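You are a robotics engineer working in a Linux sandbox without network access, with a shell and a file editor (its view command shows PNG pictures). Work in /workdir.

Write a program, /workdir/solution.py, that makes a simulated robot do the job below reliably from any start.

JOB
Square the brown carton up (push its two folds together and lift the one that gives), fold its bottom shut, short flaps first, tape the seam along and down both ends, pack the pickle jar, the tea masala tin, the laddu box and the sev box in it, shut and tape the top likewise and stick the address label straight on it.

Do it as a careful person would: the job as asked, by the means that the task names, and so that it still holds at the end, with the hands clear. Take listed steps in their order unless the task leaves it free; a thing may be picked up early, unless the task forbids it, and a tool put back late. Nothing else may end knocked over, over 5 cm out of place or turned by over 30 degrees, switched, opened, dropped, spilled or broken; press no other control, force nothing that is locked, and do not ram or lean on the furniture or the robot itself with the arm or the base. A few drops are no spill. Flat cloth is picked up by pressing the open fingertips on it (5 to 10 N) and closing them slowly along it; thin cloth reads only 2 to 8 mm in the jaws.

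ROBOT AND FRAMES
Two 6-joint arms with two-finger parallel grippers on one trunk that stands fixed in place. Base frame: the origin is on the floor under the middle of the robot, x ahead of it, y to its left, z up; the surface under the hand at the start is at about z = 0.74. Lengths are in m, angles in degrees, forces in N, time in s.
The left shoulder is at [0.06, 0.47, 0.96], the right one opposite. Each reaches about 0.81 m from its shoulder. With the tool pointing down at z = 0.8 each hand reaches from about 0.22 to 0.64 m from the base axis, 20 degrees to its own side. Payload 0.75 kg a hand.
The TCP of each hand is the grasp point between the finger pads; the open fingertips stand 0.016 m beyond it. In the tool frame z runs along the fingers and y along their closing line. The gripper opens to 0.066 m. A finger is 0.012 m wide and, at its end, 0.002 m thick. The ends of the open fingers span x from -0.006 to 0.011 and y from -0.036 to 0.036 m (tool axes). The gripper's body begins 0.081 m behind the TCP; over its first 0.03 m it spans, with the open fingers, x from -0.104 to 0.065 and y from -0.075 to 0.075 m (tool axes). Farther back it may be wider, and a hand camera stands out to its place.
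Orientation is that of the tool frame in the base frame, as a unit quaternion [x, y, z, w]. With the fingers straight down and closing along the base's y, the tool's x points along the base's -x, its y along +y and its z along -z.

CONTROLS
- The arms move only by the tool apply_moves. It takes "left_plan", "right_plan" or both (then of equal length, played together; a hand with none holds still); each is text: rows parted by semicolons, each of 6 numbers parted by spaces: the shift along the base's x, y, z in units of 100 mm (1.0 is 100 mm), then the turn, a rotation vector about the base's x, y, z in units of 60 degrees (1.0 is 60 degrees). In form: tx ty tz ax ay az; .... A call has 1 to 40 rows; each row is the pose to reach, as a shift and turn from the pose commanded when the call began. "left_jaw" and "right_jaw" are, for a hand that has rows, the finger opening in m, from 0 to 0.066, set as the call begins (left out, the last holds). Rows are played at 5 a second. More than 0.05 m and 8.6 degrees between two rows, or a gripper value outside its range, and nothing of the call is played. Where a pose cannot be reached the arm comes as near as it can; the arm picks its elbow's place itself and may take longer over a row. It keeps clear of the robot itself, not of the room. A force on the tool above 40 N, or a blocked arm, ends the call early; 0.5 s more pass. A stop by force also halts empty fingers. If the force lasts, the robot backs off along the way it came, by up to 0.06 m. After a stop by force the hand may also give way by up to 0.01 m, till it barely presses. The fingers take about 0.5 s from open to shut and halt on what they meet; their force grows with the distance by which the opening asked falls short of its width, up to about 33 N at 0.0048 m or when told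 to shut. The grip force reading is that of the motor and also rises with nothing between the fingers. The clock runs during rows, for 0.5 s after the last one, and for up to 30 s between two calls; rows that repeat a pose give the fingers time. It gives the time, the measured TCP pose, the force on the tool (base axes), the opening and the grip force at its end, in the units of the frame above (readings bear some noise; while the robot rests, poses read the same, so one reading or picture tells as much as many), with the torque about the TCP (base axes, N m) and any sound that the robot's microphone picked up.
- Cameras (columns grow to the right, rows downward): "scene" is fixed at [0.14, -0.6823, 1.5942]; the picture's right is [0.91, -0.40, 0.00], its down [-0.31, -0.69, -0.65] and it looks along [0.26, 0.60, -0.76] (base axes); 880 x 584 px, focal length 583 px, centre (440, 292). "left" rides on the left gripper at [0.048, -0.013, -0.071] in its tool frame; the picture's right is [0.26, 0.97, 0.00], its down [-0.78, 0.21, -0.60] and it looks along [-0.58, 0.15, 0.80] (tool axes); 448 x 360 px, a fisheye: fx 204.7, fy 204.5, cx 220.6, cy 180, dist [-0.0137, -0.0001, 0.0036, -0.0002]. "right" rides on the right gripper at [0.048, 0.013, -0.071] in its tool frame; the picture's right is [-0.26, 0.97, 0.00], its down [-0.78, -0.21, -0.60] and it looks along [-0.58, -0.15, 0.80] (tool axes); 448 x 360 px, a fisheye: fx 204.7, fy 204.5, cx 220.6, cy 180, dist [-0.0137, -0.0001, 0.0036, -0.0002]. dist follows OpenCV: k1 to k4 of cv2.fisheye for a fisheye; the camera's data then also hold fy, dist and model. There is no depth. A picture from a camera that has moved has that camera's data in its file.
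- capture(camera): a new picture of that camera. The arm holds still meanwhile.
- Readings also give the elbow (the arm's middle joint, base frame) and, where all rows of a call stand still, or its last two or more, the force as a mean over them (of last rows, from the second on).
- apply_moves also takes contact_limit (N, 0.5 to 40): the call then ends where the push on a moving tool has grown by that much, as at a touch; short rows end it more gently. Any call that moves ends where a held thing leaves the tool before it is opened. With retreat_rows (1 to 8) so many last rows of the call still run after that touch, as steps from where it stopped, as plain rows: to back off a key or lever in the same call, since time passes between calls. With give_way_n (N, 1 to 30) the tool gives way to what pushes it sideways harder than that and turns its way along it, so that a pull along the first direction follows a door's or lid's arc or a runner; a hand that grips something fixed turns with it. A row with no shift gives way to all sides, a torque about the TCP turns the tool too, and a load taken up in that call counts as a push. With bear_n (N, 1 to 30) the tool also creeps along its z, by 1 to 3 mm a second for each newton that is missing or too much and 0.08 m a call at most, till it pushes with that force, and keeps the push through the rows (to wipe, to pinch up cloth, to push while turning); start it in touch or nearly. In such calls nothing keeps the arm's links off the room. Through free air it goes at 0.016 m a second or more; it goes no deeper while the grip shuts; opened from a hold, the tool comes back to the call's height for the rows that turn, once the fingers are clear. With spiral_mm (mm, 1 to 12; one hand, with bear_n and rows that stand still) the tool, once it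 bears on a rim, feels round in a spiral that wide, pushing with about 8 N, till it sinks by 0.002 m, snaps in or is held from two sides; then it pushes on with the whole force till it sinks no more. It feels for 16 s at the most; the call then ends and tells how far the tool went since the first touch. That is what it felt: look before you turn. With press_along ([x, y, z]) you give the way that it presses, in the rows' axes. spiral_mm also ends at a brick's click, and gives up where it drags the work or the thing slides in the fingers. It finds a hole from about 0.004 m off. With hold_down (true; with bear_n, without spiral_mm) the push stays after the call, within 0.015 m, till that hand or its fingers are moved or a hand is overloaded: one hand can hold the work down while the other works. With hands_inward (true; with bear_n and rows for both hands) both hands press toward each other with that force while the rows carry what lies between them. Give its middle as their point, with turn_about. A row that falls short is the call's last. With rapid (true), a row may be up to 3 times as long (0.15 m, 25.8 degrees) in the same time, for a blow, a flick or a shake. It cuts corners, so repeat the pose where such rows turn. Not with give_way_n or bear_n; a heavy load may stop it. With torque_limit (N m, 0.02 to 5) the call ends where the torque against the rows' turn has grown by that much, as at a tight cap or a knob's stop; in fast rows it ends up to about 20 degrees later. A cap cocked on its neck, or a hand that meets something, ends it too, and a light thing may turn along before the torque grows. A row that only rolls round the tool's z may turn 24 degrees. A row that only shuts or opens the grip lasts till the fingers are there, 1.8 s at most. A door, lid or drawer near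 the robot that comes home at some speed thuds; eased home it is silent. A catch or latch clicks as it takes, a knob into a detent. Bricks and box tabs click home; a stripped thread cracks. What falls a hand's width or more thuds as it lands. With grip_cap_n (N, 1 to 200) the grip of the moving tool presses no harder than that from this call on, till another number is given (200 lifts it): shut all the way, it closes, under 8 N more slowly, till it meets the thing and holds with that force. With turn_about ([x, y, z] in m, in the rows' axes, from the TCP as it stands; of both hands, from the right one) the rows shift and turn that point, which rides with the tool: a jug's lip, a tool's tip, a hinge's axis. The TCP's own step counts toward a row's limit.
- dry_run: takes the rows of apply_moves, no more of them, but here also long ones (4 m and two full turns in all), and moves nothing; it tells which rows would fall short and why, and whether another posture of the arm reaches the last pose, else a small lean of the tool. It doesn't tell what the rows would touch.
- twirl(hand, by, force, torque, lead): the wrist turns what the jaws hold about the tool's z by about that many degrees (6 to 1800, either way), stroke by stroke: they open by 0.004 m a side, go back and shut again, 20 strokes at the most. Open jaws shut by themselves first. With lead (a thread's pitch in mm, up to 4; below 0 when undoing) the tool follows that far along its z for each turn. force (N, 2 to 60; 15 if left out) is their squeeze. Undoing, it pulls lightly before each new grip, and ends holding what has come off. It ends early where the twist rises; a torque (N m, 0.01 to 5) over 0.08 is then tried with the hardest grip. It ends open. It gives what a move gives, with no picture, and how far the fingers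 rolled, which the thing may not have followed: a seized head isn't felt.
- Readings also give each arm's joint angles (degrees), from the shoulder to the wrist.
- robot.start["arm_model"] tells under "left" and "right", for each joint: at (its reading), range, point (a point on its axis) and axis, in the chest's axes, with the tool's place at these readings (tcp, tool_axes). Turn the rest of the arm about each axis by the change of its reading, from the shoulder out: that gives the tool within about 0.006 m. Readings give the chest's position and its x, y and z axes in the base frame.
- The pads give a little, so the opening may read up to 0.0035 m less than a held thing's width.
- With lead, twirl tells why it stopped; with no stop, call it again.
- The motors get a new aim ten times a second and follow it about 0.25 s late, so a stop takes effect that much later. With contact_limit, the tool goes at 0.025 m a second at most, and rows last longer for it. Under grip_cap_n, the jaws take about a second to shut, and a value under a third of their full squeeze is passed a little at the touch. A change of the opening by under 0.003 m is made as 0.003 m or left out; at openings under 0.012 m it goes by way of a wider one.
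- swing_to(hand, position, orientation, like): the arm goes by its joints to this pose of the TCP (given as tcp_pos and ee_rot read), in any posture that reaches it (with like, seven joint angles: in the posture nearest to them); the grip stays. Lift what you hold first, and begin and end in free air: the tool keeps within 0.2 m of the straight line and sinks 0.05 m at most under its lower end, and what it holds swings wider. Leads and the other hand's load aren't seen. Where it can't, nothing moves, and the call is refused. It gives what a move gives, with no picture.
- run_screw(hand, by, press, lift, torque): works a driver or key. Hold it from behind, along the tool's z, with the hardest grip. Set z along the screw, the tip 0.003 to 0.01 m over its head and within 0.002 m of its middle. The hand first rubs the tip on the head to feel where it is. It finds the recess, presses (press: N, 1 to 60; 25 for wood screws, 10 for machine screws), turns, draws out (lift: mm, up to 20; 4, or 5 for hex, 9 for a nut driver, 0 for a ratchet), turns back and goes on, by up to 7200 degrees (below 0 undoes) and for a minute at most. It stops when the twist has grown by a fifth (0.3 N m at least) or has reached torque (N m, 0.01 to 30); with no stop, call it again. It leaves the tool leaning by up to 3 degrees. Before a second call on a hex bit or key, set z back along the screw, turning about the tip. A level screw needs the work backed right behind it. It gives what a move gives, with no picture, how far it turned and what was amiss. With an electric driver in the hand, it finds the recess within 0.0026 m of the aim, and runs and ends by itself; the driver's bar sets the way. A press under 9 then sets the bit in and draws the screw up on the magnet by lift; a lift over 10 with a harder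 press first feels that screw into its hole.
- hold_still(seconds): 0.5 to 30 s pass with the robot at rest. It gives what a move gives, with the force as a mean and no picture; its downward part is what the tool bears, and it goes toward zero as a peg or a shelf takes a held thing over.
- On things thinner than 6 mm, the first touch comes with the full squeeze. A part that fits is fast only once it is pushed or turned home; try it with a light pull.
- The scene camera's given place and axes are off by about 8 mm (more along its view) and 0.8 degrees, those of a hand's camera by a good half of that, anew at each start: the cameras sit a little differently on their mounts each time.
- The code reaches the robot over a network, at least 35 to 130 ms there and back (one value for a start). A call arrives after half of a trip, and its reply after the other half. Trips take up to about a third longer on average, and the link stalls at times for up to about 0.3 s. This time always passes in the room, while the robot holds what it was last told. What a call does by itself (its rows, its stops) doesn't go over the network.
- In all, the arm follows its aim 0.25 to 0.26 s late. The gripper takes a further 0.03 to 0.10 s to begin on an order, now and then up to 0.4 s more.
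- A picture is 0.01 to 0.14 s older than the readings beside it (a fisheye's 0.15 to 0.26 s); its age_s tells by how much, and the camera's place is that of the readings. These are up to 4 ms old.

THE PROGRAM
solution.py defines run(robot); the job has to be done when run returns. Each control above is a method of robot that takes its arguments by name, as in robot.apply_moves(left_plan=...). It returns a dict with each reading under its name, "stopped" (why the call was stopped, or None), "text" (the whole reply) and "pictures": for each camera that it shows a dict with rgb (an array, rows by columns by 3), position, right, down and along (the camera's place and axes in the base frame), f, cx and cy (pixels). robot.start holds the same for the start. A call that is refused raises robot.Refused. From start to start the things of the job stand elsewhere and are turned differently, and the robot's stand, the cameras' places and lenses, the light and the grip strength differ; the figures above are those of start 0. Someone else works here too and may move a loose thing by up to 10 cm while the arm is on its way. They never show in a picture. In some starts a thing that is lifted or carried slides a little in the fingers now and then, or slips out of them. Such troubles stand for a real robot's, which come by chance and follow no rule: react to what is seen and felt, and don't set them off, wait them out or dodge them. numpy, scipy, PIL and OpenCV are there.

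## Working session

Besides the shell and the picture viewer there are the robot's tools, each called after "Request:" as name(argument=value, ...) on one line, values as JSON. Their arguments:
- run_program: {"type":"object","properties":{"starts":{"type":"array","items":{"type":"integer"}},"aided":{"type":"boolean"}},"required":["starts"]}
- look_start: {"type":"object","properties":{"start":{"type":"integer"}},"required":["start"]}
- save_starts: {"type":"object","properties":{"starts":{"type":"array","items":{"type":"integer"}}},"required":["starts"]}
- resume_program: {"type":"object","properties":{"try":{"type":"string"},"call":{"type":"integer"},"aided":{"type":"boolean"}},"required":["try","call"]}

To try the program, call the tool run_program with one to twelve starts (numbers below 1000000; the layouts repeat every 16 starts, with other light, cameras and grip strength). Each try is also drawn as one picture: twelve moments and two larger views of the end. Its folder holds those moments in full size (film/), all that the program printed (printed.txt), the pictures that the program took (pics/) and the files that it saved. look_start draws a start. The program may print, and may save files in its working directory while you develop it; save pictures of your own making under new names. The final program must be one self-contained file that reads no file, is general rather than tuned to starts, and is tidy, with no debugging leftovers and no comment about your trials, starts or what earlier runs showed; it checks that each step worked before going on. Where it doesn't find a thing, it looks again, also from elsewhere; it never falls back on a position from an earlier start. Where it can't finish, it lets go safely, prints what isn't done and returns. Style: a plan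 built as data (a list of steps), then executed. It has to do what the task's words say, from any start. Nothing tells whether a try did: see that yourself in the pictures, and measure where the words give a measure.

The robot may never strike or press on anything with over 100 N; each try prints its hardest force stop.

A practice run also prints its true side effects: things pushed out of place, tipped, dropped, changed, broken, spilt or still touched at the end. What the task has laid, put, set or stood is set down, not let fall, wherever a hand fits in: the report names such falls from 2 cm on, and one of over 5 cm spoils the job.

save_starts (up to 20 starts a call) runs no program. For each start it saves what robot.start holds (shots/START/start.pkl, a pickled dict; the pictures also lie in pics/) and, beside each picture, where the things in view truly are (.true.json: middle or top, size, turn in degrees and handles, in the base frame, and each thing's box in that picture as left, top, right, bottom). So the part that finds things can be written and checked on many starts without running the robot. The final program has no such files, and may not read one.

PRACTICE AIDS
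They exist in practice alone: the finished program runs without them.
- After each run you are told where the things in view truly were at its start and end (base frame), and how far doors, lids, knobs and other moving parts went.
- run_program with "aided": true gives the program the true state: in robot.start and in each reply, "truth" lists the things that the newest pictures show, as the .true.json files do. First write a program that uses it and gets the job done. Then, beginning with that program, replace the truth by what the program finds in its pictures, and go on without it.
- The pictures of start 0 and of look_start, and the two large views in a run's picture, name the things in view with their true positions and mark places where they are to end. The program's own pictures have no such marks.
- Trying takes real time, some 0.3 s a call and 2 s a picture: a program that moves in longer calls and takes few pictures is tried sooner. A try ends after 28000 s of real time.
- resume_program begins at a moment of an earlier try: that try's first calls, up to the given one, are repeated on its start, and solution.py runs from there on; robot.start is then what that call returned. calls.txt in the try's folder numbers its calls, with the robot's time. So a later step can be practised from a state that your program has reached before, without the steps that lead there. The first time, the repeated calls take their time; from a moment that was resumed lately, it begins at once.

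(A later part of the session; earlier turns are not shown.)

```bash
cd /workdir; cat src/h_job.py src/z_plan.py
```

```text
# ---------------------------------------------------------------- what is known, and looking

class Job(Rig):
    """The rig together with what is known of the things round it."""

    def __init__(self, robot):
        super().__init__(robot)
        self.mounts = {hand: self.read(hand).inv() @ View(robot.start["pictures"][hand]).pose for hand in HANDS}
        self.carton = self.edge = None
        self.views = []
        self.guesses = []
        self.places = {}
        self.homes = {}
        self.held = {}
        self.attempt = 0
        self.fold_offset = 0.0

    def note_carton(self, carton):
        self.carton = carton
        self.solids.update({name: [solid] for name, solid in zip(PANELS, carton.solids())})

    def note_thing(self, name, pose):
        self.places[name] = pose
        self.solids[name] = parts_at(name, pose)

    def note_held(self, hand, name, grip, balls):
        """Takes note of a thing in a hand: the tool's pose in the thing's frame, and balls that cover the thing."""
        self.held[hand] = (name, grip)
        self.load[hand] = np.c_[grip.inv() @ balls[:, :3], balls[:, 3]]
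        if name != LABEL:
            self.solids.pop(name, None)

    def note_let_go(self, hand):
        self.held.pop(hand, None)
        self.load[hand] = np.zeros((0, 4))

    def holds(self, name):
        return self.held.get(THINGS[name].hand, [None])[0] == name

    def open_jaws(self, *hands):
        return {hand: 0.066 for hand in hands if hand not in self.held}

    def carton_room(self, carton):
        """The least gap between the carton, were it so, and the things round it or the edge of the table."""
        points = carton.points()
        gaps = [solid.distance(points).min() for name, solids in self.solids.items()
                if name not in PANELS + ("table",) for solid in solids]
        feet = points[points[:, 2] < TABLE + 0.008]
        return min(gaps + list((feet - self.edge.p) @ self.edge.R[:, 0] + 0.04))

    def vantage(self, hand, target, azimuth, dip, distance, beside=None):
        """A tool pose from which the hand's camera sees a target, looking about that way and that far down."""
        def legs(hand, swing, rise, roll, further):
            R = turn(Z, azimuth + swing) @ turn(Y, dip + rise) @ turn(X, roll)
            camera = tool(target - (distance + further) * R[:, 0], R[:, 0], -R[:, 2]) @ Pose(R=turn(X, -22))
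            return [Leg([camera @ self.mounts[hand].inv()], 0.066)]
        options = product((0, -20, 20), (0, -12, 12), range(-150, 151, 30), (0, 0.05))
        option = self.choose(hand, options, legs, lambda swing, rise, roll, further: 1e-4 * (abs(swing) + abs(rise)) + 0.05 * further, beside)
        return legs(hand, *option)[0].poses[0]

    def peek(self, hand, target, azimuth, dip, distance):
        self.travel(**{hand: self.vantage(hand, target, azimuth, dip, distance)}, jaws=self.open_jaws(hand), rest=2)
        return self.view(hand)

    def look(self, *guesses):
        """Looks at the carton with both hands, if need be from several sides, and takes note of how it is."""
        guesses = guesses or tuple(dict.fromkeys([self.carton, *self.guesses]))
        self.guesses += guesses
        self.note_carton(guesses[0])
        target, views = self.carton.pose.p + 0.02 * Z, []
        for swing, dip, distance in ((0, 52, 0.28), (20, 65, 0.3), (-20, 42, 0.33)):
            poses, beside = {}, np.array([[(0, 0, 0, 0)]])
            for hand in HANDS:
                azimuth = heading(target - shoulder(hand)) - SIDE[hand] * swing
                poses[hand] = self.vantage(hand, target, azimuth, dip, distance, beside)
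                beside = self.sweep(hand, Leg([poses[hand]], 0.066))
            self.travel(**poses, jaws=self.open_jaws(*HANDS), rest=2)
            views += [self.view(hand) for hand in HANDS]
            carton, quality = track_carton(views, guesses)
            if quality < 0.38:
                carton, quality = track_carton(views, [roam(views, guess) for guess in guesses])
            if quality >= 0.38:
                self.note_carton(carton)
                self.views, self.guesses = views, [carton]
                return carton
        raise Failure("the carton can't be made out")

    def scan(self, hand):
        """Pictures that between them show a hand's side of the table."""
        targets = [vec(*ZONES[hand][0], TABLE + 0.04) + shift * X for shift in (-0.06, 0.09)]
        return [self.peek(hand, target, heading(target - shoulder(hand)), 75, 0.3) for target in targets]

    def find(self, name):
        """Looks for a thing close up where it was, else on its whole side of the table, and takes note of it."""
        hand = THINGS[name].hand
        for dip in (75, 60, 85):
            near = self.places[name]
            target = near @ THINGS[name].parts[-1].pose.p
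            pose, quality = find_thing([self.peek(hand, target, heading(target - shoulder(hand)), dip, 0.2)], name, near)
            if quality < 0.5:
                pose, quality = find_thing(self.scan(hand), name)
            if quality > 0.42:
                self.note_thing(name, pose)
                if pose.gap(near)[0] < 0.04:
                    return pose
        raise Failure(f"the {name} can't be found")

    def confirm(self, name):
        """Makes sure, from where the hand is, that a thing still rests where it did. Returns its pose."""
        known = self.places[name]
        pose, quality = find_thing([self.view(THINGS[name].hand)], name, known, 0)
        if quality < 0.42 or pose.gap(known)[0] > 0.02:
            raise Failure(f"the {name} isn't where it was")
        self.note_thing(name, pose)
        return pose

    def confirm_carton(self, *hands):
        """Makes sure, from where the hands are, that the carton is still where it was."""
        carton, quality = track_carton([self.view(hand) for hand in hands], [self.carton], rigid=True)
        if quality > 0.35 and carton.pose.gap(self.carton.pose)[0] < 0.015:
            self.note_carton(carton)
        elif self.attempt < 2 or quality > 0.55:
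            raise Failure("the carton isn't where it was")

    def park(self, *hands):
        away = [hand for hand in hands if self.goal(hand).gap(parked(hand))[0] > 0.03]
        if away:
            self.travel(**{hand: parked(hand) for hand in away})


def attitudes(out, leans, sways=range(-45, 46, 15), rolls=range(0, 360, 45)):
    """Options for a hand that points down: the way out, its lean toward that and across it, and its roll."""
    return list(product([heading(out)], leans, sways, rolls))


def attitude(azimuth, lean, sway, roll):
    return turn(Z, azimuth) @ turn(X, -sway) @ turn(Y, lean) @ turn(Z, roll) @ turn(Y, 180)


def tips_at(point, R):
    """The tool's pose with the middle of its fingertips at a point."""
    return Pose(point, R).ahead(-0.016)


def calibrate(job):
    """Looks at the flat carton from many sides with both hands, and so learns its place and the arms' errors."""
    rough, score = max((search_flat(job.view(camera)) for camera in ("scene", "right")), key=lambda find: find[1])
    sightings, views = [], []
    for hand in HANDS[::-1]:
        job.park(other(hand))
        for pose in survey_poses(hand, rough.p, job.mounts[hand]):
            if sum(sighting["hand"] == hand for sighting in sightings) < 7:
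                job.move(**{hand: pose}, speed=0.2, spin=40, by_joints=True, rest=2)
                views.append((hand, job.view(hand)))
                sightings += filter(None, [sight_flat(views[-1][1], hand)])
    if min(sum(sighting["hand"] == hand for sighting in sightings) for hand in HANDS) < 4:
        raise Failure("the flat carton can't be made out")
    errors, flat, misfits = solve_errors(sightings, sightings[-1]["rough"])
    LOG('calibrated', flat.p, heading(flat.R[:, 0]), misfits.round(1), [errors[h].values for h in HANDS])
    if (misfits > 8).sum() > 2:
        raise Failure("the pictures of the flat carton don't agree")
    job.errors = errors
    for hand, view in views:
        view.pose = errors[hand].true_camera(view.read, view.joints)
    job.edge = find_table_edge([view for _, view in views])
    if job.edge is None:
        raise Failure("the edge of the table can't be made out")
    job.note_carton(Carton(*flat.p[:2], heading(flat.R[:, 0]), 2.0, roll=90.0))


def survey(job):
    """Finds the goods, the tape gun and the label."""
    for hand in HANDS:
        views = job.scan(hand)
        for name in (name for name, thing in THINGS.items() if thing.hand == hand):
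            pose, quality = find_thing(views, name)
            job.note_thing(name, pose)
            if quality < 0.5:
                job.find(name)
    middle = np.mean([job.places[name].p for name in GOODS], axis=0)
    job.solids["tray"] = [block((0, 0, 0.006), (0.215, 0.215, 0.012)).placed(flat_pose(*middle[:2], heading(job.places[LADDU].R[:, 0])))]


# ---------------------------------------------------------------- the plan

def close_end(end):
    return [(f"bring the carton to the tape gun for its {end}", bring_to_tape),
            (f"fold the {end}'s short flaps", fold_short_flaps),
            (f"fold the {end}'s long flaps", fold_long_flaps),
            (f"tape the {end}", tape_seam)]


PLAN = [("find the flat carton", calibrate),
        ("find the other things", survey),
        ("square the carton up", square_up),
        ("stand it bottom up", stand_up),
        *close_end("bottom"),
        ("tip the carton over", tip_over),
        ("stand it on its bottom", stand_up),
        ("spread the short flaps", spread_flaps, "left", "right"),
        ("spread the long flaps", spread_flaps, "far", "near"),
        *[(f"pack the {name}", pack, name) for name in GOODS],
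        ("see that all is packed", check_packing),
        ("raise the long flaps", raise_flaps, "far", "near"),
        ("raise the short flaps", raise_flaps, "left", "right"),
        *close_end("top"),
        ("stick the label on", stick_label),
        ("press the label down", smooth_label),
        ("take the hands away", Job.park, *HANDS)]


def withdraw(job):
    """Lets go of the carton, puts back what the hands hold and takes them clear of everything."""
    job.wait(1.5)
    for hand in HANDS:
        job.sync(hand)
    for hand, (name, _) in list(job.held.items()):
        if name != LABEL and job.width(hand) < 0.012:
            job.note_let_go(hand)
            job.note_thing(name, job.places[name])
    empty = [hand for hand in HANDS if hand not in job.held]
    if empty:
        job.move(jaws={hand: job.width(hand) + 0.012 for hand in empty}, rest=3, grip_cap_n=200)
    job.back_off(*HANDS)
    if "left" in job.held:
        put_back(job)
    job.park("left")
    if job.holds(GUN):
        put_gun_back(job)
    job.park("right")


def carry_out(job, step, *arguments):
    """Does a step, starting afresh if it fails. Returns what stood in the way in the end, if anything."""
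    for job.attempt in range(5):
        try:
            if job.attempt:
                withdraw(job)
                if job.carton:
                    job.look()
            step(job, *arguments)
            return None
        except Exception as failure:
            LOG(*troubled(job, failure))
            trouble = failure
    return trouble


def give_up(job, trouble, index):
    for _ in range(3):
        with suppress(Exception):
            withdraw(job)
            break
    print(f"Stopped, as {trouble}. Not done:", "; ".join(words for words, *_ in PLAN[index:]))


def run(robot):
    job = Job(robot)
    for index, (_, *step) in enumerate(PLAN):
        trouble = carry_out(job, *step)
        if trouble:
            return give_up(job, trouble, index)
    print("The carton is packed, taped and labelled.")
```

Request:
run_program(starts=[0,2,3,6,7,10,11,12], aided=true)

```text
start 0: the program ran to its end; ended at 420 s after 202 calls; force stops 0; side effects: none; picture: runs/078_start0/film.png
truly, at the start (base frame, m): pickle jar middle [0.554, 0.392, 0.78], turned -71.0 degrees; brown carton inside top [0.425, -0.029, 0.813], turned -79.0 degrees; tea masala tin middle [0.573, 0.298, 0.779], turned -85.0 degrees; laddu box middle [0.453, 0.372, 0.764], turned -76.0 degrees; sev box middle [0.472, 0.278, 0.766], turned -76.0 degrees; address label middle [0.427, -0.499, 0.815], turned -95.0 degrees; brown carton left bottom flap middle [0.381, -0.002, 0.748], turned to 0.0 degrees (shut 90.0, open 0.0); brown carton front bottom flap middle [0.384, -0.037, 0.742], turned to 0.0 degrees (shut 90.0, open 0.0); brown carton back bottom flap middle [0.411, -0.174, 0.751], turned to 0.0 degrees (shut 90.0, open 0.0); brown carton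 left wall middle [0.46, 0.013, 0.748], turned to 2.0 degrees (shut 90.0, open 0.0); brown carton right bottom flap middle [0.421, -0.208, 0.744], turned to -0.0 degrees (shut 90.0, open 0.0); brown carton back wall middle [0.493, -0.158, 0.751], turned to 178.0 degrees (shut 90.0, open 0.0); yellow tray middle [0.51, 0.334, 0.746], turned -79.0 degrees; brown carton left top flap middle [0.538, 0.029, 0.748], turned to 0.0 degrees (shut 90.0, open 0.0); brown carton front top flap middle [0.549, -0.005, 0.742], turned to 0.0 degrees (shut 90.0, open 0.0); brown carton back top flap middle [0.575, -0.142, 0.751], turned to 0.0 degrees (shut 90.0, open 0.0)
truly, at the end (base frame, m): brown carton middle [0.386, -0.143, 0.859], turned -25.0 degrees; pickle jar middle [0.554, 0.392, 0.78], turned -71.0 degrees; tea masala tin middle [0.573, 0.298, 0.779], turned -85.0 degrees; laddu box middle [0.453, 0.372, 0.764], turned -76.0 degrees; sev box middle [0.472, 0.278, 0.766], turned -76.0 degrees; address label middle [0.427, -0.499, 0.815], turned -95.0 degrees; label feeder middle [0.453, -0.501, 0.777], turned -95.0 degrees; brown carton front bottom flap middle [0.398, -0.117, 0.929], turned to 53.0 degrees (shut 90.0, open 0.0); red tape gun middle [0.494, -0.328, 0.769], turned -5.0 degrees; yellow tray middle [0.51, 0.334, 0.746], turned -79.0 degrees; brown carton right bottom flap middle [0.483, -0.109, 0.905], turned to 87.9 degrees (shut 90.0, open 0.0); brown carton front top flap middle [0.386, -0.142, 0.775], turned to 2.1 degrees (shut 90.0, open 0.0); brown carton right wall middle [0.515, -0.125, 0.859], turned to 88.4 degrees (shut 90.0, open 0.0); brown carton left bottom flap middle [0.353, -0.049, 0.904], turned to 88.1 degrees (shut 90.0, open 0.0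); brown carton back bottom flap middle [0.439, -0.039, 0.931], turned to 47.4 degrees (shut 90.0, open 0.0); brown carton left wall middle [0.322, -0.033, 0.859], turned to 88.4 degrees (shut 90.0, open 0.0)
truly, parts that move: brown carton left bottom flap turns from 90 (shut) to 0 (open) degrees: 0 at the start, -2.3 to 132.1 on the way, 88.1 at the end; brown carton front bottom flap turns from 90 (shut) to 0 (open) degrees: 0 at the start, -3.9 to 90.3 on the way, 53 at the end; brown carton back bottom flap turns from 90 (shut) to 0 (open) degrees: 0 at the start, -1.3 to 83.5 on the way, 47.4 at the end; brown carton left wall turns from 90 (shut) to 0 (open) degrees: 2 at the start, 2 to 134.1 on the way, 88.4 at the end; brown carton right bottom flap turns from 90 (shut) to 0 (open) degrees: -0 at the start, -0.7 to 122.1 on the way, 87.9 at the end; brown carton back wall turns from 90 (shut) to 0 (open) degrees: 178 at the start, 45.9 to 178 on the way, 91.6 at the end; brown carton left top flap turns from 90 (shut) to 0 (open) degrees: 0 at the start, 0 to 0 on the way, -0 at the end; brown carton front top flap turns from 90 (shut) to 0 (open) degrees: 0 at the start, -4.4 to 9.3 on the way, 2.1 at the end
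Stopped, as a move was stopped in row 3 (right hand): the arm was blocked. Not done: tape the bottom; tip the carton over; stand it on its bottom; spread the short flaps; spread the long flaps; pack the pickle jar; pack the tea masala tin; pack the laddu box; pack the sev box; see that all is packed; raise the long flaps; raise the short flaps; bring the carton to the tape gun for its top; fold the top's short flaps; fold the top's long flaps; tape the top; stick the label on; press the label down; take the hands away

start 2: the program ran to its end; ended at 366 s after 186 calls; force stops 1, the hardest at 46 N; side effects: none; picture: runs/078_start2/film.png
truly, at the start (base frame, m): brown carton middle [0.393, 0.153, 0.742], turned -62.0 degrees; pickle jar middle [0.377, 0.381, 0.78], turned 110.0 degrees; brown carton inside top [0.356, 0.133, 0.813], turned -62.0 degrees; tea masala tin middle [0.356, 0.474, 0.779], turned 96.0 degrees; laddu box middle [0.477, 0.402, 0.764], turned 105.0 degrees; sev box middle [0.457, 0.496, 0.766], turned 105.0 degrees; address label middle [0.44, -0.348, 0.815], turned -90.0 degrees; brown carton front bottom flap middle [0.319, 0.113, 0.742], turned to 0.0 degrees (shut 90.0, open 0.0); brown carton back bottom flap middle [0.385, -0.01, 0.751], turned to 0.0 degrees (shut 90.0, open 0.0); brown carton left bottom flap middle [0.306, 0.146, 0.748], turned to 0.0 degrees (shut 90.0, open 0.0); brown carton right bottom flap middle [0.405, -0.039, 0.744], turned to -0.0 degrees (shut 90.0, open 0.0); brown carton back wall middle [0.459, 0.029, 0.751], turned to 178.0 degrees (shut 90.0, open 0.0); brown carton left wall middle [0.377, 0.184, 0.748], turned to 2.0 degrees (shut 90.0, open 0.0); brown carton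 right wall middle [0.476, -0.002, 0.744], turned to 2.0 degrees (shut 90.0, open 0.0); yellow tray middle [0.42, 0.439, 0.746], turned 102.0 degrees; brown carton front top flap middle [0.467, 0.192, 0.742], turned to 0.0 degrees (shut 90.0, open 0.0)
truly, at the end (base frame, m): brown carton middle [0.309, 0.126, 0.859], turned -57.0 degrees; pickle jar middle [0.377, 0.381, 0.78], turned 110.0 degrees; brown carton inside top [0.37, 0.165, 0.901], turned -57.0 degrees; tea masala tin middle [0.356, 0.474, 0.779], turned 96.0 degrees; laddu box middle [0.477, 0.402, 0.764], turned 105.0 degrees; sev box middle [0.457, 0.496, 0.766], turned 105.0 degrees; address label middle [0.44, -0.348, 0.815], turned -90.0 degrees; brown carton left bottom flap middle [0.331, 0.226, 0.907], turned to 83.7 degrees (shut 90.0, open 0.0); brown carton left wall middle [0.312, 0.255, 0.859], turned to 90.2 degrees (shut 90.0, open 0.0); brown carton back bottom flap middle [0.418, 0.197, 0.94], turned to 23.1 degrees (shut 90.0, open 0.0); yellow tray middle [0.42, 0.439, 0.746], turned 102.0 degrees; brown carton back wall middle [0.43, 0.204, 0.859], turned to 89.8 degrees (shut 90.0, open 0.0); brown carton left top flap middle [0.312, 0.255, 0.779], turned to 0.0 degrees (shut 90.0, open 0.0); label feeder middle [0.466, -0.347, 0.777], turned -90.0 degrees; brown carton front bottom flap middle [0.319, 0.132, 0.941], turned to 18.9 degrees (shut 90.0, open 0.0); brown carton back top flap middle [0.429, 0.204, 0.775], turned to 1.4 degrees (shut 90.0, open 0.0)
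truly, parts that move: brown carton front bottom flap turns from 90 (shut) to 0 (open) degrees: 0 at the start, -3.1 to 39.7 on the way, 18.9 at the end; brown carton back bottom flap turns from 90 (shut) to 0 (open) degrees: 0 at the start, -2.5 to 49.9 on the way, 23.1 at the end; brown carton left bottom flap turns from 90 (shut) to 0 (open) degrees: 0 at the start, -0.7 to 141.4 on the way, 83.7 at the end; brown carton right bottom flap turns from 90 (shut) to 0 (open) degrees: -0 at the start, -1.2 to 119.3 on the way, 81.7 at the end; brown carton back wall turns from 90 (shut) to 0 (open) degrees: 178 at the start, 46.2 to 178 on the way, 89.8 at the end; brown carton left wall turns from 90 (shut) to 0 (open) degrees: 2 at the start, 2 to 133.8 on the way, 90.2 at the end; brown carton right wall turns from 90 (shut) to 0 (open) degrees: 2 at the start, 2 to 133.8 on the way, 90.2 at the end; brown carton front top flap turns from 90 (shut) to 0 (open) degrees: 0 at the start, -4 to 2.2 on the way, -1.3 at the end
Stopped, as the hands have no room. Not done: fold the bottom's long flaps; tape the bottom; tip the carton over; stand it on its bottom; spread the short flaps; spread the long flaps; pack the pickle jar; pack the tea masala tin; pack the laddu box; pack the sev box; see that all is packed; raise the long flaps; raise the short flaps; bring the carton to the tape gun for its top; fold the top's short flaps; fold the top's long flaps; tape the top; stick the label on; press the label down; take the hands away

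start 3: the program ran to its end; ended at 439 s after 210 calls; force stops 0; side effects: none; picture: runs/078_start3/film.png
truly, at the start (base frame, m): brown carton middle [0.425, -0.01, 0.742], turned -90.0 degrees; pickle jar middle [0.368, 0.274, 0.78], turned 53.0 degrees; brown carton inside top [0.382, -0.01, 0.813], turned -90.0 degrees; tea masala tin middle [0.436, 0.341, 0.779], turned 39.0 degrees; laddu box middle [0.44, 0.2, 0.764], turned 48.0 degrees; sev box middle [0.509, 0.268, 0.766], turned 48.0 degrees; address label middle [0.393, -0.495, 0.815], turned -90.0 degrees; brown carton back bottom flap middle [0.341, -0.15, 0.751], turned to 0.0 degrees (shut 90.0, open 0.0); brown carton back wall middle [0.425, -0.15, 0.751], turned to 178.0 degrees (shut 90.0, open 0.0); brown carton front bottom flap middle [0.341, -0.01, 0.742], turned to 0.0 degrees (shut 90.0, open 0.0); yellow tray middle [0.441, 0.268, 0.746], turned 45.0 degrees; brown carton left bottom flap middle [0.345, 0.025, 0.748], turned to 0.0 degrees (shut 90.0, open 0.0); brown carton left wall middle [0.424, 0.025, 0.748], turned to 2.0 degrees (shut 90.0, open 0.0); brown carton back top flap middle [0.508, -0.15, 0.751], turned to 0.0 degrees (shut 90.0, open 0.0); brown carton front top flap middle [0.508, -0.01, 0.742], turned to 0.0 degrees (shut 90.0, open 0.0); brown carton left top flap middle [0.504, 0.025, 0.748], turned to 0.0 degrees (shut 90.0, open 0.0)
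truly, at the end (base frame, m): brown carton middle [0.354, -0.141, 0.859], turned -26.0 degrees; pickle jar middle [0.368, 0.274, 0.78], turned 53.0 degrees; tea masala tin middle [0.436, 0.341, 0.779], turned 39.0 degrees; laddu box middle [0.44, 0.2, 0.764], turned 48.0 degrees; sev box middle [0.509, 0.268, 0.766], turned 48.0 degrees; address label middle [0.393, -0.495, 0.815], turned -90.0 degrees; label feeder middle [0.419, -0.495, 0.777], turned -90.0 degrees; red tape gun middle [0.46, -0.354, 0.769], turned 0.0 degrees; brown carton front bottom flap middle [0.366, -0.115, 0.929], turned to 52.8 degrees (shut 90.0, open 0.0); yellow tray middle [0.441, 0.268, 0.746], turned 45.0 degrees; brown carton right bottom flap middle [0.448, -0.108, 0.905], turned to 87.7 degrees (shut 90.0, open 0.0); brown carton right wall middle [0.48, -0.123, 0.859], turned to 90.9 degrees (shut 90.0, open 0.0); brown carton front top flap middle [0.354, -0.14, 0.775], turned to 2.0 degrees (shut 90.0, open 0.0); brown carton left bottom flap middle [0.321, -0.044, 0.905], turned to 87.6 degrees (shut 90.0, open 0.0); brown carton back bottom flap middle [0.403, -0.036, 0.93], turned to 51.0 degrees (shut 90.0, open 0.0); brown carton right top flap middle [0.48, -0.123, 0.779], turned to 0.0 degrees (shut 90.0, open 0.0)
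truly, parts that move: brown carton back bottom flap turns from 90 (shut) to 0 (open) degrees: 0 at the start, -1.7 to 89.9 on the way, 51 at the end; brown carton back wall turns from 90 (shut) to 0 (open) degrees: 178 at the start, 45 to 178 on the way, 89.1 at the end; brown carton front bottom flap turns from 90 (shut) to 0 (open) degrees: 0 at the start, -2.5 to 90.3 on the way, 52.8 at the end; brown carton left bottom flap turns from 90 (shut) to 0 (open) degrees: 0 at the start, -0.6 to 122.8 on the way, 87.6 at the end; brown carton left wall turns from 90 (shut) to 0 (open) degrees: 2 at the start, 2 to 135 on the way, 90.9 at the end; brown carton back top flap turns from 90 (shut) to 0 (open) degrees: 0 at the start, 0 to 1.6 on the way, 1.1 at the end; brown carton front top flap turns from 90 (shut) to 0 (open) degrees: 0 at the start, -0.3 to 4.6 on the way, 2 at the end; brown carton left top flap turns from 90 (shut) to 0 (open) degrees: 0 at the start, 0 to 0 on the way, -0 at the end
Stopped, as the tape gun isn't where it was. Not done: tape the bottom; tip the carton over; stand it on its bottom; spread the short flaps; spread the long flaps; pack the pickle jar; pack the tea masala tin; pack the laddu box; pack the sev box; see that all is packed; raise the long flaps; raise the short flaps; bring the carton to the tape gun for its top; fold the top's short flaps; fold the top's long flaps; tape the top; stick the label on; press the label down; take the hands away

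start 6: the program ran to its end; ended at 409 s after 200 calls; force stops 0; side effects: none; picture: runs/078_start6/film.png
truly, at the start (base frame, m): pickle jar middle [0.489, 0.381, 0.78], turned 59.0 degrees; brown carton inside top [0.417, 0.058, 0.813], turned -99.0 degrees; tea masala tin middle [0.549, 0.456, 0.779], turned 45.0 degrees; laddu box middle [0.57, 0.317, 0.764], turned 54.0 degrees; sev box middle [0.629, 0.392, 0.766], turned 54.0 degrees; address label middle [0.452, -0.46, 0.815], turned -85.0 degrees; brown carton back bottom flap middle [0.355, -0.074, 0.751], turned to 0.0 degrees (shut 90.0, open 0.0); brown carton back wall middle [0.438, -0.086, 0.751], turned to 178.0 degrees (shut 90.0, open 0.0); brown carton right wall middle [0.433, -0.121, 0.744], turned to 2.0 degrees (shut 90.0, open 0.0); brown carton front bottom flap middle [0.376, 0.065, 0.742], turned to 0.0 degrees (shut 90.0, open 0.0); brown carton left bottom flap middle [0.385, 0.099, 0.748], turned to 0.0 degrees (shut 90.0, open 0.0); brown carton left wall middle [0.464, 0.087, 0.748], turned to 2.0 degrees (shut 90.0, open 0.0); brown carton back top flap middle [0.521, -0.099, 0.751], turned to 0.0 degrees (shut 90.0, open 0.0); brown carton right top flap middle [0.512, -0.133, 0.744], turned to -0.0 degrees (shut 90.0, open 0.0); brown carton front top flap middle [0.542, 0.039, 0.742], turned to 0.0 degrees (shut 90.0, open 0.0); brown carton left top flap middle [0.543, 0.075, 0.748], turned to 0.0 degrees (shut 90.0, open 0.0)
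truly, at the end (base frame, m): brown carton middle [0.385, -0.122, 0.859], turned -28.0 degrees; pickle jar middle [0.489, 0.381, 0.78], turned 59.0 degrees; tea masala tin middle [0.549, 0.456, 0.779], turned 45.0 degrees; laddu box middle [0.57, 0.317, 0.764], turned 54.0 degrees; sev box middle [0.629, 0.392, 0.766], turned 54.0 degrees; address label middle [0.452, -0.46, 0.815], turned -85.0 degrees; label feeder middle [0.478, -0.458, 0.777], turned -85.0 degrees; brown carton front bottom flap middle [0.399, -0.096, 0.929], turned to 52.6 degrees (shut 90.0, open 0.0); red tape gun middle [0.499, -0.274, 0.769], turned -2.0 degrees; yellow tray middle [0.562, 0.384, 0.746], turned 51.0 degrees; brown carton right bottom flap middle [0.483, -0.091, 0.905], turned to 87.4 degrees (shut 90.0, open 0.0); brown carton right wall middle [0.514, -0.108, 0.859], turned to 89.2 degrees (shut 90.0, open 0.0); brown carton front top flap middle [0.386, -0.12, 0.775], turned to 2.1 degrees (shut 90.0, open 0.0); brown carton left bottom flap middle [0.356, -0.026, 0.905], turned to 87.5 degrees (shut 90.0, open 0.0); brown carton back bottom flap middle [0.441, -0.02, 0.929], turned to 51.4 degrees (shut 90.0, open 0.0); brown carton right top flap middle [0.514, -0.108, 0.779], turned to 0.0 degrees (shut 90.0, open 0.0)
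truly, parts that move: brown carton back bottom flap turns from 90 (shut) to 0 (open) degrees: 0 at the start, -1.4 to 90.3 on the way, 51.4 at the end; brown carton back wall turns from 90 (shut) to 0 (open) degrees: 178 at the start, 45 to 178 on the way, 90.8 at the end; brown carton right wall turns from 90 (shut) to 0 (open) degrees: 2 at the start, 2 to 135 on the way, 89.2 at the end; brown carton front bottom flap turns from 90 (shut) to 0 (open) degrees: 0 at the start, -2.6 to 90.3 on the way, 52.6 at the end; brown carton left bottom flap turns from 90 (shut) to 0 (open) degrees: 0 at the start, -2.2 to 121.3 on the way, 87.5 at the end; brown carton left wall turns from 90 (shut) to 0 (open) degrees: 2 at the start, 2 to 135 on the way, 89.2 at the end; brown carton back top flap turns from 90 (shut) to 0 (open) degrees: 0 at the start, 0 to 1.4 on the way, 1.4 at the end; brown carton right top flap turns from 90 (shut) to 0 (open) degrees: -0 at the start, -0 to -0 on the way, 0 at the end
Stopped, as a move was stopped in row 3 (right hand): the arm was blocked. Not done: tape the bottom; tip the carton over; stand it on its bottom; spread the short flaps; spread the long flaps; pack the pickle jar; pack the tea masala tin; pack the laddu box; pack the sev box; see that all is packed; raise the long flaps; raise the short flaps; bring the carton to the tape gun for its top; fold the top's short flaps; fold the top's long flaps; tape the top; stick the label on; press the label down; take the hands away

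start 7: the program ran to its end; ended at 1205 s after 558 calls; force stops 0; side effects: none; picture: runs/078_start7/film.png
truly, at the start (base frame, m): brown carton middle [0.426, 0.04, 0.742], turned -96.0 degrees; pickle jar middle [0.452, 0.307, 0.78], turned 174.0 degrees; brown carton inside top [0.384, 0.044, 0.813], turned -96.0 degrees; tea masala tin middle [0.359, 0.331, 0.779], turned 160.0 degrees; laddu box middle [0.477, 0.407, 0.764], turned 169.0 degrees; sev box middle [0.384, 0.431, 0.766], turned 169.0 degrees; address label middle [0.412, -0.458, 0.815], turned -86.0 degrees; yellow tray middle [0.419, 0.372, 0.746], turned 166.0 degrees; brown carton back bottom flap middle [0.329, -0.091, 0.751], turned to 0.0 degrees (shut 90.0, open 0.0); brown carton right bottom flap middle [0.329, -0.126, 0.744], turned to -0.0 degrees (shut 90.0, open 0.0); brown carton back wall middle [0.412, -0.099, 0.751], turned to 178.0 degrees (shut 90.0, open 0.0); brown carton front bottom flap middle [0.342, 0.048, 0.742], turned to 0.0 degrees (shut 90.0, open 0.0); brown carton right wall middle [0.409, -0.134, 0.744], turned to 2.0 degrees (shut 90.0, open 0.0); brown carton left bottom flap middle [0.349, 0.083, 0.748], turned to 0.0 degrees (shut 90.0, open 0.0); brown carton left wall middle [0.429, 0.075, 0.748], turned to 2.0 degrees (shut 90.0, open 0.0); brown carton back top flap middle [0.496, -0.107, 0.751], turned to 0.0 degrees (shut 90.0, open 0.0)
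truly, at the end (base frame, m): brown carton middle [0.425, -0.008, 0.79], turned -32.0 degrees; address label middle [0.374, -0.081, 0.84], turned -122.0 degrees; label feeder middle [0.438, -0.456, 0.777], turned -86.0 degrees; yellow tray middle [0.419, 0.372, 0.746], turned 166.0 degrees; red tape gun middle [0.432, -0.299, 0.769], turned -3.0 degrees; brown carton back wall middle [0.347, -0.129, 0.79], turned to 89.6 degrees (shut 90.0, open 0.0); brown carton back top flap middle [0.366, -0.099, 0.838], turned to 90.1 degrees (shut 90.0, open 0.0); brown carton right wall middle [0.476, -0.126, 0.79], turned to 90.4 degrees (shut 90.0, open 0.0); folded yellow t-shirt middle [0.484, -0.759, 0.77], turned -89.0 degrees; brown carton front top flap middle [0.406, -0.038, 0.838], turned to 90.2 degrees (shut 90.0, open 0.0); brown carton left top flap middle [0.326, -0.031, 0.834], turned to 89.9 degrees (shut 90.0, open 0.0); folded yellow t-shirt middle [0.487, -0.755, 0.75], turned -91.0 degrees
truly, parts that move: brown carton back bottom flap turns from 90 (shut) to 0 (open) degrees: 0 at the start, -1.3 to 90.3 on the way, 90 at the end; brown carton right bottom flap turns from 90 (shut) to 0 (open) degrees: -0 at the start, -1.2 to 127.2 on the way, 89.7 at the end; brown carton back wall turns from 90 (shut) to 0 (open) degrees: 178 at the start, 47.6 to 178 on the way, 89.6 at the end; brown carton front bottom flap turns from 90 (shut) to 0 (open) degrees: 0 at the start, -1.2 to 90.3 on the way, 90 at the end; brown carton right wall turns from 90 (shut) to 0 (open) degrees: 2 at the start, 2 to 132.4 on the way, 90.4 at the end; brown carton left bottom flap turns from 90 (shut) to 0 (open) degrees: 0 at the start, -1.7 to 126.2 on the way, 89.7 at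 the end; brown carton left wall turns from 90 (shut) to 0 (open) degrees: 2 at the start, 2 to 132.4 on the way, 90.4 at the end; brown carton back top flap turns from 90 (shut) to 0 (open) degrees: 0 at the start, -82.7 to 90.3 on the way, 90.1 at the end

start 10: the program ran to its end; ended at 762 s after 358 calls; force stops 0; side effects: none; picture: runs/078_start10/film.png
truly, at the start (base frame, m): brown carton middle [0.39, -0.073, 0.742], turned -72.0 degrees; pickle jar middle [0.533, 0.308, 0.78], turned -97.0 degrees; brown carton inside top [0.35, -0.086, 0.813], turned -72.0 degrees; tea masala tin middle [0.508, 0.215, 0.779], turned -111.0 degrees; laddu box middle [0.433, 0.335, 0.764], turned -102.0 degrees; sev box middle [0.408, 0.242, 0.766], turned -102.0 degrees; address label middle [0.412, -0.55, 0.815], turned -108.0 degrees; yellow tray middle [0.467, 0.276, 0.746], turned -105.0 degrees; brown carton front bottom flap middle [0.311, -0.099, 0.742], turned to 0.0 degrees (shut 90.0, open 0.0); brown carton back bottom flap middle [0.354, -0.232, 0.751], turned to 0.0 degrees (shut 90.0, open 0.0); brown carton left bottom flap middle [0.304, -0.065, 0.748], turned to 0.0 degrees (shut 90.0, open 0.0); brown carton back wall middle [0.434, -0.206, 0.751], turned to 178.0 degrees (shut 90.0, open 0.0); brown carton left wall middle [0.38, -0.04, 0.748], turned to 2.0 degrees (shut 90.0, open 0.0); brown carton right bottom flap middle [0.369, -0.264, 0.744], turned to -0.0 degrees (shut 90.0, open 0.0); brown carton left top flap middle [0.455, -0.015, 0.748], turned to 0.0 degrees (shut 90.0, open 0.0); brown carton front top flap middle [0.47, -0.047, 0.742], turned to 0.0 degrees (shut 90.0, open 0.0)
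truly, at the end (base frame, m): brown carton middle [0.439, -0.015, 0.79], turned -92.0 degrees; pickle jar middle [0.533, 0.308, 0.78], turned -97.0 degrees; brown carton inside top [0.367, -0.013, 0.748], turned -92.0 degrees; tea masala tin middle [0.508, 0.215, 0.779], turned -111.0 degrees; laddu box middle [0.433, 0.335, 0.764], turned -102.0 degrees; sev box middle [0.408, 0.242, 0.766], turned -102.0 degrees; address label middle [0.412, -0.55, 0.815], turned -108.0 degrees; red tape gun middle [0.421, -0.395, 0.769], turned -8.0 degrees; label feeder middle [0.437, -0.558, 0.777], turned -108.0 degrees; brown carton right top flap middle [0.363, -0.147, 0.857], turned to -49.2 degrees (shut 90.0, open 0.0); yellow tray middle [0.467, 0.276, 0.746], turned -105.0 degrees; brown carton left top flap middle [0.37, 0.12, 0.859], turned to -46.7 degrees (shut 90.0, open 0.0); brown carton right wall middle [0.364, -0.12, 0.79], turned to 89.9 degrees (shut 90.0, open 0.0); brown carton left wall middle [0.37, 0.094, 0.79], turned to 89.9 degrees (shut 90.0, open 0.0); brown carton right bottom flap middle [0.365, -0.084, 0.746], turned to 89.9 degrees (shut 90.0, open 0.0); brown carton back top flap middle [0.295, -0.011, 0.874], turned to 0.7 degrees (shut 90.0, open 0.0)
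truly, parts that move: brown carton front bottom flap turns from 90 (shut) to 0 (open) degrees: 0 at the start, -2.9 to 90.3 on the way, 90.2 at the end; brown carton back bottom flap turns from 90 (shut) to 0 (open) degrees: 0 at the start, -1.4 to 90.3 on the way, 90.1 at the end; brown carton left bottom flap turns from 90 (shut) to 0 (open) degrees: 0 at the start, -3.5 to 131.8 on the way, 89.9 at the end; brown carton back wall turns from 90 (shut) to 0 (open) degrees: 178 at the start, 46.1 to 178 on the way, 90.1 at the end; brown carton left wall turns from 90 (shut) to 0 (open) degrees: 2 at the start, 2 to 133.9 on the way, 89.9 at the end; brown carton right bottom flap turns from 90 (shut) to 0 (open) degrees: -0 at the start, -1.2 to 120.7 on the way, 89.9 at the end; brown carton left top flap turns from 90 (shut) to 0 (open) degrees: 0 at the start, -83.9 to 3.5 on the way, -46.7 at the end; brown carton front top flap turns from 90 (shut) to 0 (open) degrees: 0 at the start, 0 to 10.9 on the way, 3.3 at the end
Stopped, as the flaps don't stay spread. Not done: spread the short flaps; spread the long flaps; pack the pickle jar; pack the tea masala tin; pack the laddu box; pack the sev box; see that all is packed; raise the long flaps; raise the short flaps; bring the carton to the tape gun for its top; fold the top's short flaps; fold the top's long flaps; tape the top; stick the label on; press the label down; take the hands away

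start 11: the program ran to its end; ended at 550 s after 280 calls; force stops 1, the hardest at 47 N; side effects: none; picture: runs/078_start11/film.png
truly, at the start (base frame, m): brown carton middle [0.462, -0.07, 0.742], turned -82.0 degrees; pickle jar middle [0.337, 0.314, 0.78], turned 38.0 degrees; brown carton inside top [0.42, -0.076, 0.813], turned -82.0 degrees; tea masala tin middle [0.421, 0.362, 0.779], turned 24.0 degrees; laddu box middle [0.388, 0.225, 0.764], turned 33.0 degrees; sev box middle [0.472, 0.272, 0.766], turned 33.0 degrees; address label middle [0.421, -0.551, 0.815], turned -90.0 degrees; yellow tray middle [0.406, 0.29, 0.746], turned 30.0 degrees; brown carton left bottom flap middle [0.378, -0.046, 0.748], turned to 0.0 degrees (shut 90.0, open 0.0); brown carton front bottom flap middle [0.379, -0.082, 0.742], turned to 0.0 degrees (shut 90.0, open 0.0); brown carton left wall middle [0.457, -0.035, 0.748], turned to 2.0 degrees (shut 90.0, open 0.0); brown carton back bottom flap middle [0.399, -0.22, 0.751], turned to 0.0 degrees (shut 90.0, open 0.0); brown carton right bottom flap middle [0.408, -0.254, 0.744], turned to -0.0 degrees (shut 90.0, open 0.0); brown carton left top flap middle [0.536, -0.024, 0.748], turned to 0.0 degrees (shut 90.0, open 0.0); brown carton back wall middle [0.482, -0.208, 0.751], turned to 178.0 degrees (shut 90.0, open 0.0); brown carton front top flap middle [0.545, -0.058, 0.742], turned to 0.0 degrees (shut 90.0, open 0.0)
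truly, at the end (base frame, m): brown carton middle [0.285, -0.02, 0.859], turned -6.0 degrees; pickle jar middle [0.337, 0.314, 0.78], turned 38.0 degrees; brown carton inside top [0.293, 0.051, 0.901], turned -6.0 degrees; tea masala tin middle [0.421, 0.362, 0.779], turned 24.0 degrees; laddu box middle [0.388, 0.225, 0.764], turned 33.0 degrees; sev box middle [0.472, 0.272, 0.766], turned 33.0 degrees; address label middle [0.421, -0.551, 0.815], turned -90.0 degrees; label feeder middle [0.447, -0.551, 0.777], turned -90.0 degrees; red tape gun middle [0.482, -0.382, 0.769], turned -5.0 degrees; yellow tray middle [0.406, 0.29, 0.746], turned 30.0 degrees; brown carton back wall middle [0.3, 0.123, 0.859], turned to 89.7 degrees (shut 90.0, open 0.0); brown carton back bottom flap middle [0.297, 0.095, 0.93], turned to 50.7 degrees (shut 90.0, open 0.0); brown carton back top flap middle [0.3, 0.122, 0.775], turned to 0.9 degrees (shut 90.0, open 0.0); brown carton left bottom flap middle [0.222, 0.059, 0.905], turned to 87.1 degrees (shut 90.0, open 0.0); brown carton right bottom flap middle [0.363, 0.043, 0.905], turned to 87.2 degrees (shut 90.0, open 0.0); brown carton left wall middle [0.186, 0.063, 0.859], turned to 90.3 degrees (shut 90.0, open 0.0)
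truly, parts that move: brown carton left bottom flap turns from 90 (shut) to 0 (open) degrees: 0 at the start, -0.6 to 128.1 on the way, 87.1 at the end; brown carton front bottom flap turns from 90 (shut) to 0 (open) degrees: 0 at the start, -2.3 to 90.3 on the way, 52.7 at the end; brown carton left wall turns from 90 (shut) to 0 (open) degrees: 2 at the start, 2 to 135 on the way, 90.3 at the end; brown carton back bottom flap turns from 90 (shut) to 0 (open) degrees: 0 at the start, -0.1 to 89.1 on the way, 50.7 at the end; brown carton right bottom flap turns from 90 (shut) to 0 (open) degrees: -0 at the start, -2.3 to 122.8 on the way, 87.2 at the end; brown carton left top flap turns from 90 (shut) to 0 (open) degrees: 0 at the start, 0 to 0 on the way, -0 at the end; brown carton back wall turns from 90 (shut) to 0 (open) degrees: 178 at the start, 45 to 178 on the way, 89.7 at the end; brown carton front top flap turns from 90 (shut) to 0 (open) degrees: 0 at the start, -3.8 to 2.4 on the way, 1.8 at the end
Stopped, as the right arm can't follow its path. Not done: tape the bottom; tip the carton over; stand it on its bottom; spread the short flaps; spread the long flaps; pack the pickle jar; pack the tea masala tin; pack the laddu box; pack the sev box; see that all is packed; raise the long flaps; raise the short flaps; bring the carton to the tape gun for its top; fold the top's short flaps; fold the top's long flaps; tape the top; stick the label on; press the label down; take the hands away

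start 12: the program ran to its end; ended at 538 s after 276 calls; force stops 1, the hardest at 48 N; side effects: none; picture: runs/078_start12/film.png
truly, at the start (base frame, m): brown carton middle [0.432, 0.126, 0.742], turned -83.0 degrees; pickle jar middle [0.468, 0.466, 0.78], turned -11.0 degrees; brown carton inside top [0.39, 0.121, 0.813], turned -83.0 degrees; tea masala tin middle [0.559, 0.435, 0.779], turned -25.0 degrees; laddu box middle [0.434, 0.369, 0.764], turned -16.0 degrees; sev box middle [0.525, 0.337, 0.766], turned -16.0 degrees; address label middle [0.38, -0.349, 0.815], turned -88.0 degrees; brown carton back bottom flap middle [0.364, -0.023, 0.751], turned to 0.0 degrees (shut 90.0, open 0.0); brown carton back wall middle [0.448, -0.013, 0.751], turned to 178.0 degrees (shut 90.0, open 0.0); brown carton front bottom flap middle [0.348, 0.116, 0.742], turned to 0.0 degrees (shut 90.0, open 0.0); brown carton left bottom flap middle [0.348, 0.152, 0.748], turned to 0.0 degrees (shut 90.0, open 0.0); brown carton left wall middle [0.428, 0.161, 0.748], turned to 2.0 degrees (shut 90.0, open 0.0); brown carton back top flap middle [0.531, -0.004, 0.751], turned to 0.0 degrees (shut 90.0, open 0.0); brown carton front top flap middle [0.515, 0.135, 0.742], turned to 0.0 degrees (shut 90.0, open 0.0); red tape gun middle [0.447, -0.187, 0.769], turned 0.0 degrees; brown carton left top flap middle [0.507, 0.17, 0.748], turned to 0.0 degrees (shut 90.0, open 0.0)
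truly, at the end (base frame, m): brown carton middle [0.323, -0.095, 0.859], turned -12.0 degrees; pickle jar middle [0.468, 0.466, 0.78], turned -11.0 degrees; tea masala tin middle [0.559, 0.435, 0.779], turned -25.0 degrees; laddu box middle [0.434, 0.369, 0.764], turned -16.0 degrees; sev box middle [0.525, 0.337, 0.766], turned -16.0 degrees; address label middle [0.38, -0.349, 0.815], turned -88.0 degrees; label feeder middle [0.406, -0.348, 0.777], turned -88.0 degrees; yellow tray middle [0.495, 0.399, 0.746], turned -19.0 degrees; brown carton front bottom flap middle [0.329, -0.067, 0.929], turned to 52.8 degrees (shut 90.0, open 0.0); folded yellow t-shirt middle [0.483, -0.659, 0.77], turned -89.0 degrees; red tape gun middle [0.446, -0.187, 0.769], turned -4.0 degrees; folded yellow t-shirt middle [0.487, -0.655, 0.75], turned -91.0 degrees; brown carton back wall middle [0.35, 0.046, 0.859], turned to 88.8 degrees (shut 90.0, open 0.0); brown carton right bottom flap middle [0.406, -0.04, 0.905], turned to 87.9 degrees (shut 90.0, open 0.0); brown carton back bottom flap middle [0.344, 0.019, 0.929], turned to 51.9 degrees (shut 90.0, open 0.0); brown carton front top flap middle [0.324, -0.094, 0.775], turned to 1.8 degrees (shut 90.0, open 0.0)
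truly, parts that move: brown carton back bottom flap turns from 90 (shut) to 0 (open) degrees: 0 at the start, -3 to 90.3 on the way, 51.9 at the end; brown carton back wall turns from 90 (shut) to 0 (open) degrees: 178 at the start, 45 to 178 on the way, 88.8 at the end; brown carton front bottom flap turns from 90 (shut) to 0 (open) degrees: 0 at the start, -2.9 to 90.3 on the way, 52.8 at the end; brown carton left bottom flap turns from 90 (shut) to 0 (open) degrees: 0 at the start, -1 to 131.6 on the way, 87.9 at the end; brown carton left wall turns from 90 (shut) to 0 (open) degrees: 2 at the start, 2 to 135 on the way, 91.2 at the end; brown carton back top flap turns from 90 (shut) to 0 (open) degrees: 0 at the start, 0 to 1.9 on the way, 1.4 at the end; brown carton front top flap turns from 90 (shut) to 0 (open) degrees: 0 at the start, -5.6 to 2.2 on the way, 1.8 at the end; brown carton left top flap turns from 90 (shut) to 0 (open) degrees: 0 at the start, 0 to 0.8 on the way, 0.7 at the end
Stopped, as the right arm can't follow its path. Not done: tape the bottom; tip the carton over; stand it on its bottom; spread the short flaps; spread the long flaps; pack the pickle jar; pack the tea masala tin; pack the laddu box; pack the sev box; see that all is packed; raise the long flaps; raise the short flaps; bring the carton to the tape gun for its top; fold the top's short flaps; fold the top's long flaps; tape the top; stick the label on; press the label down; take the hands away
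```

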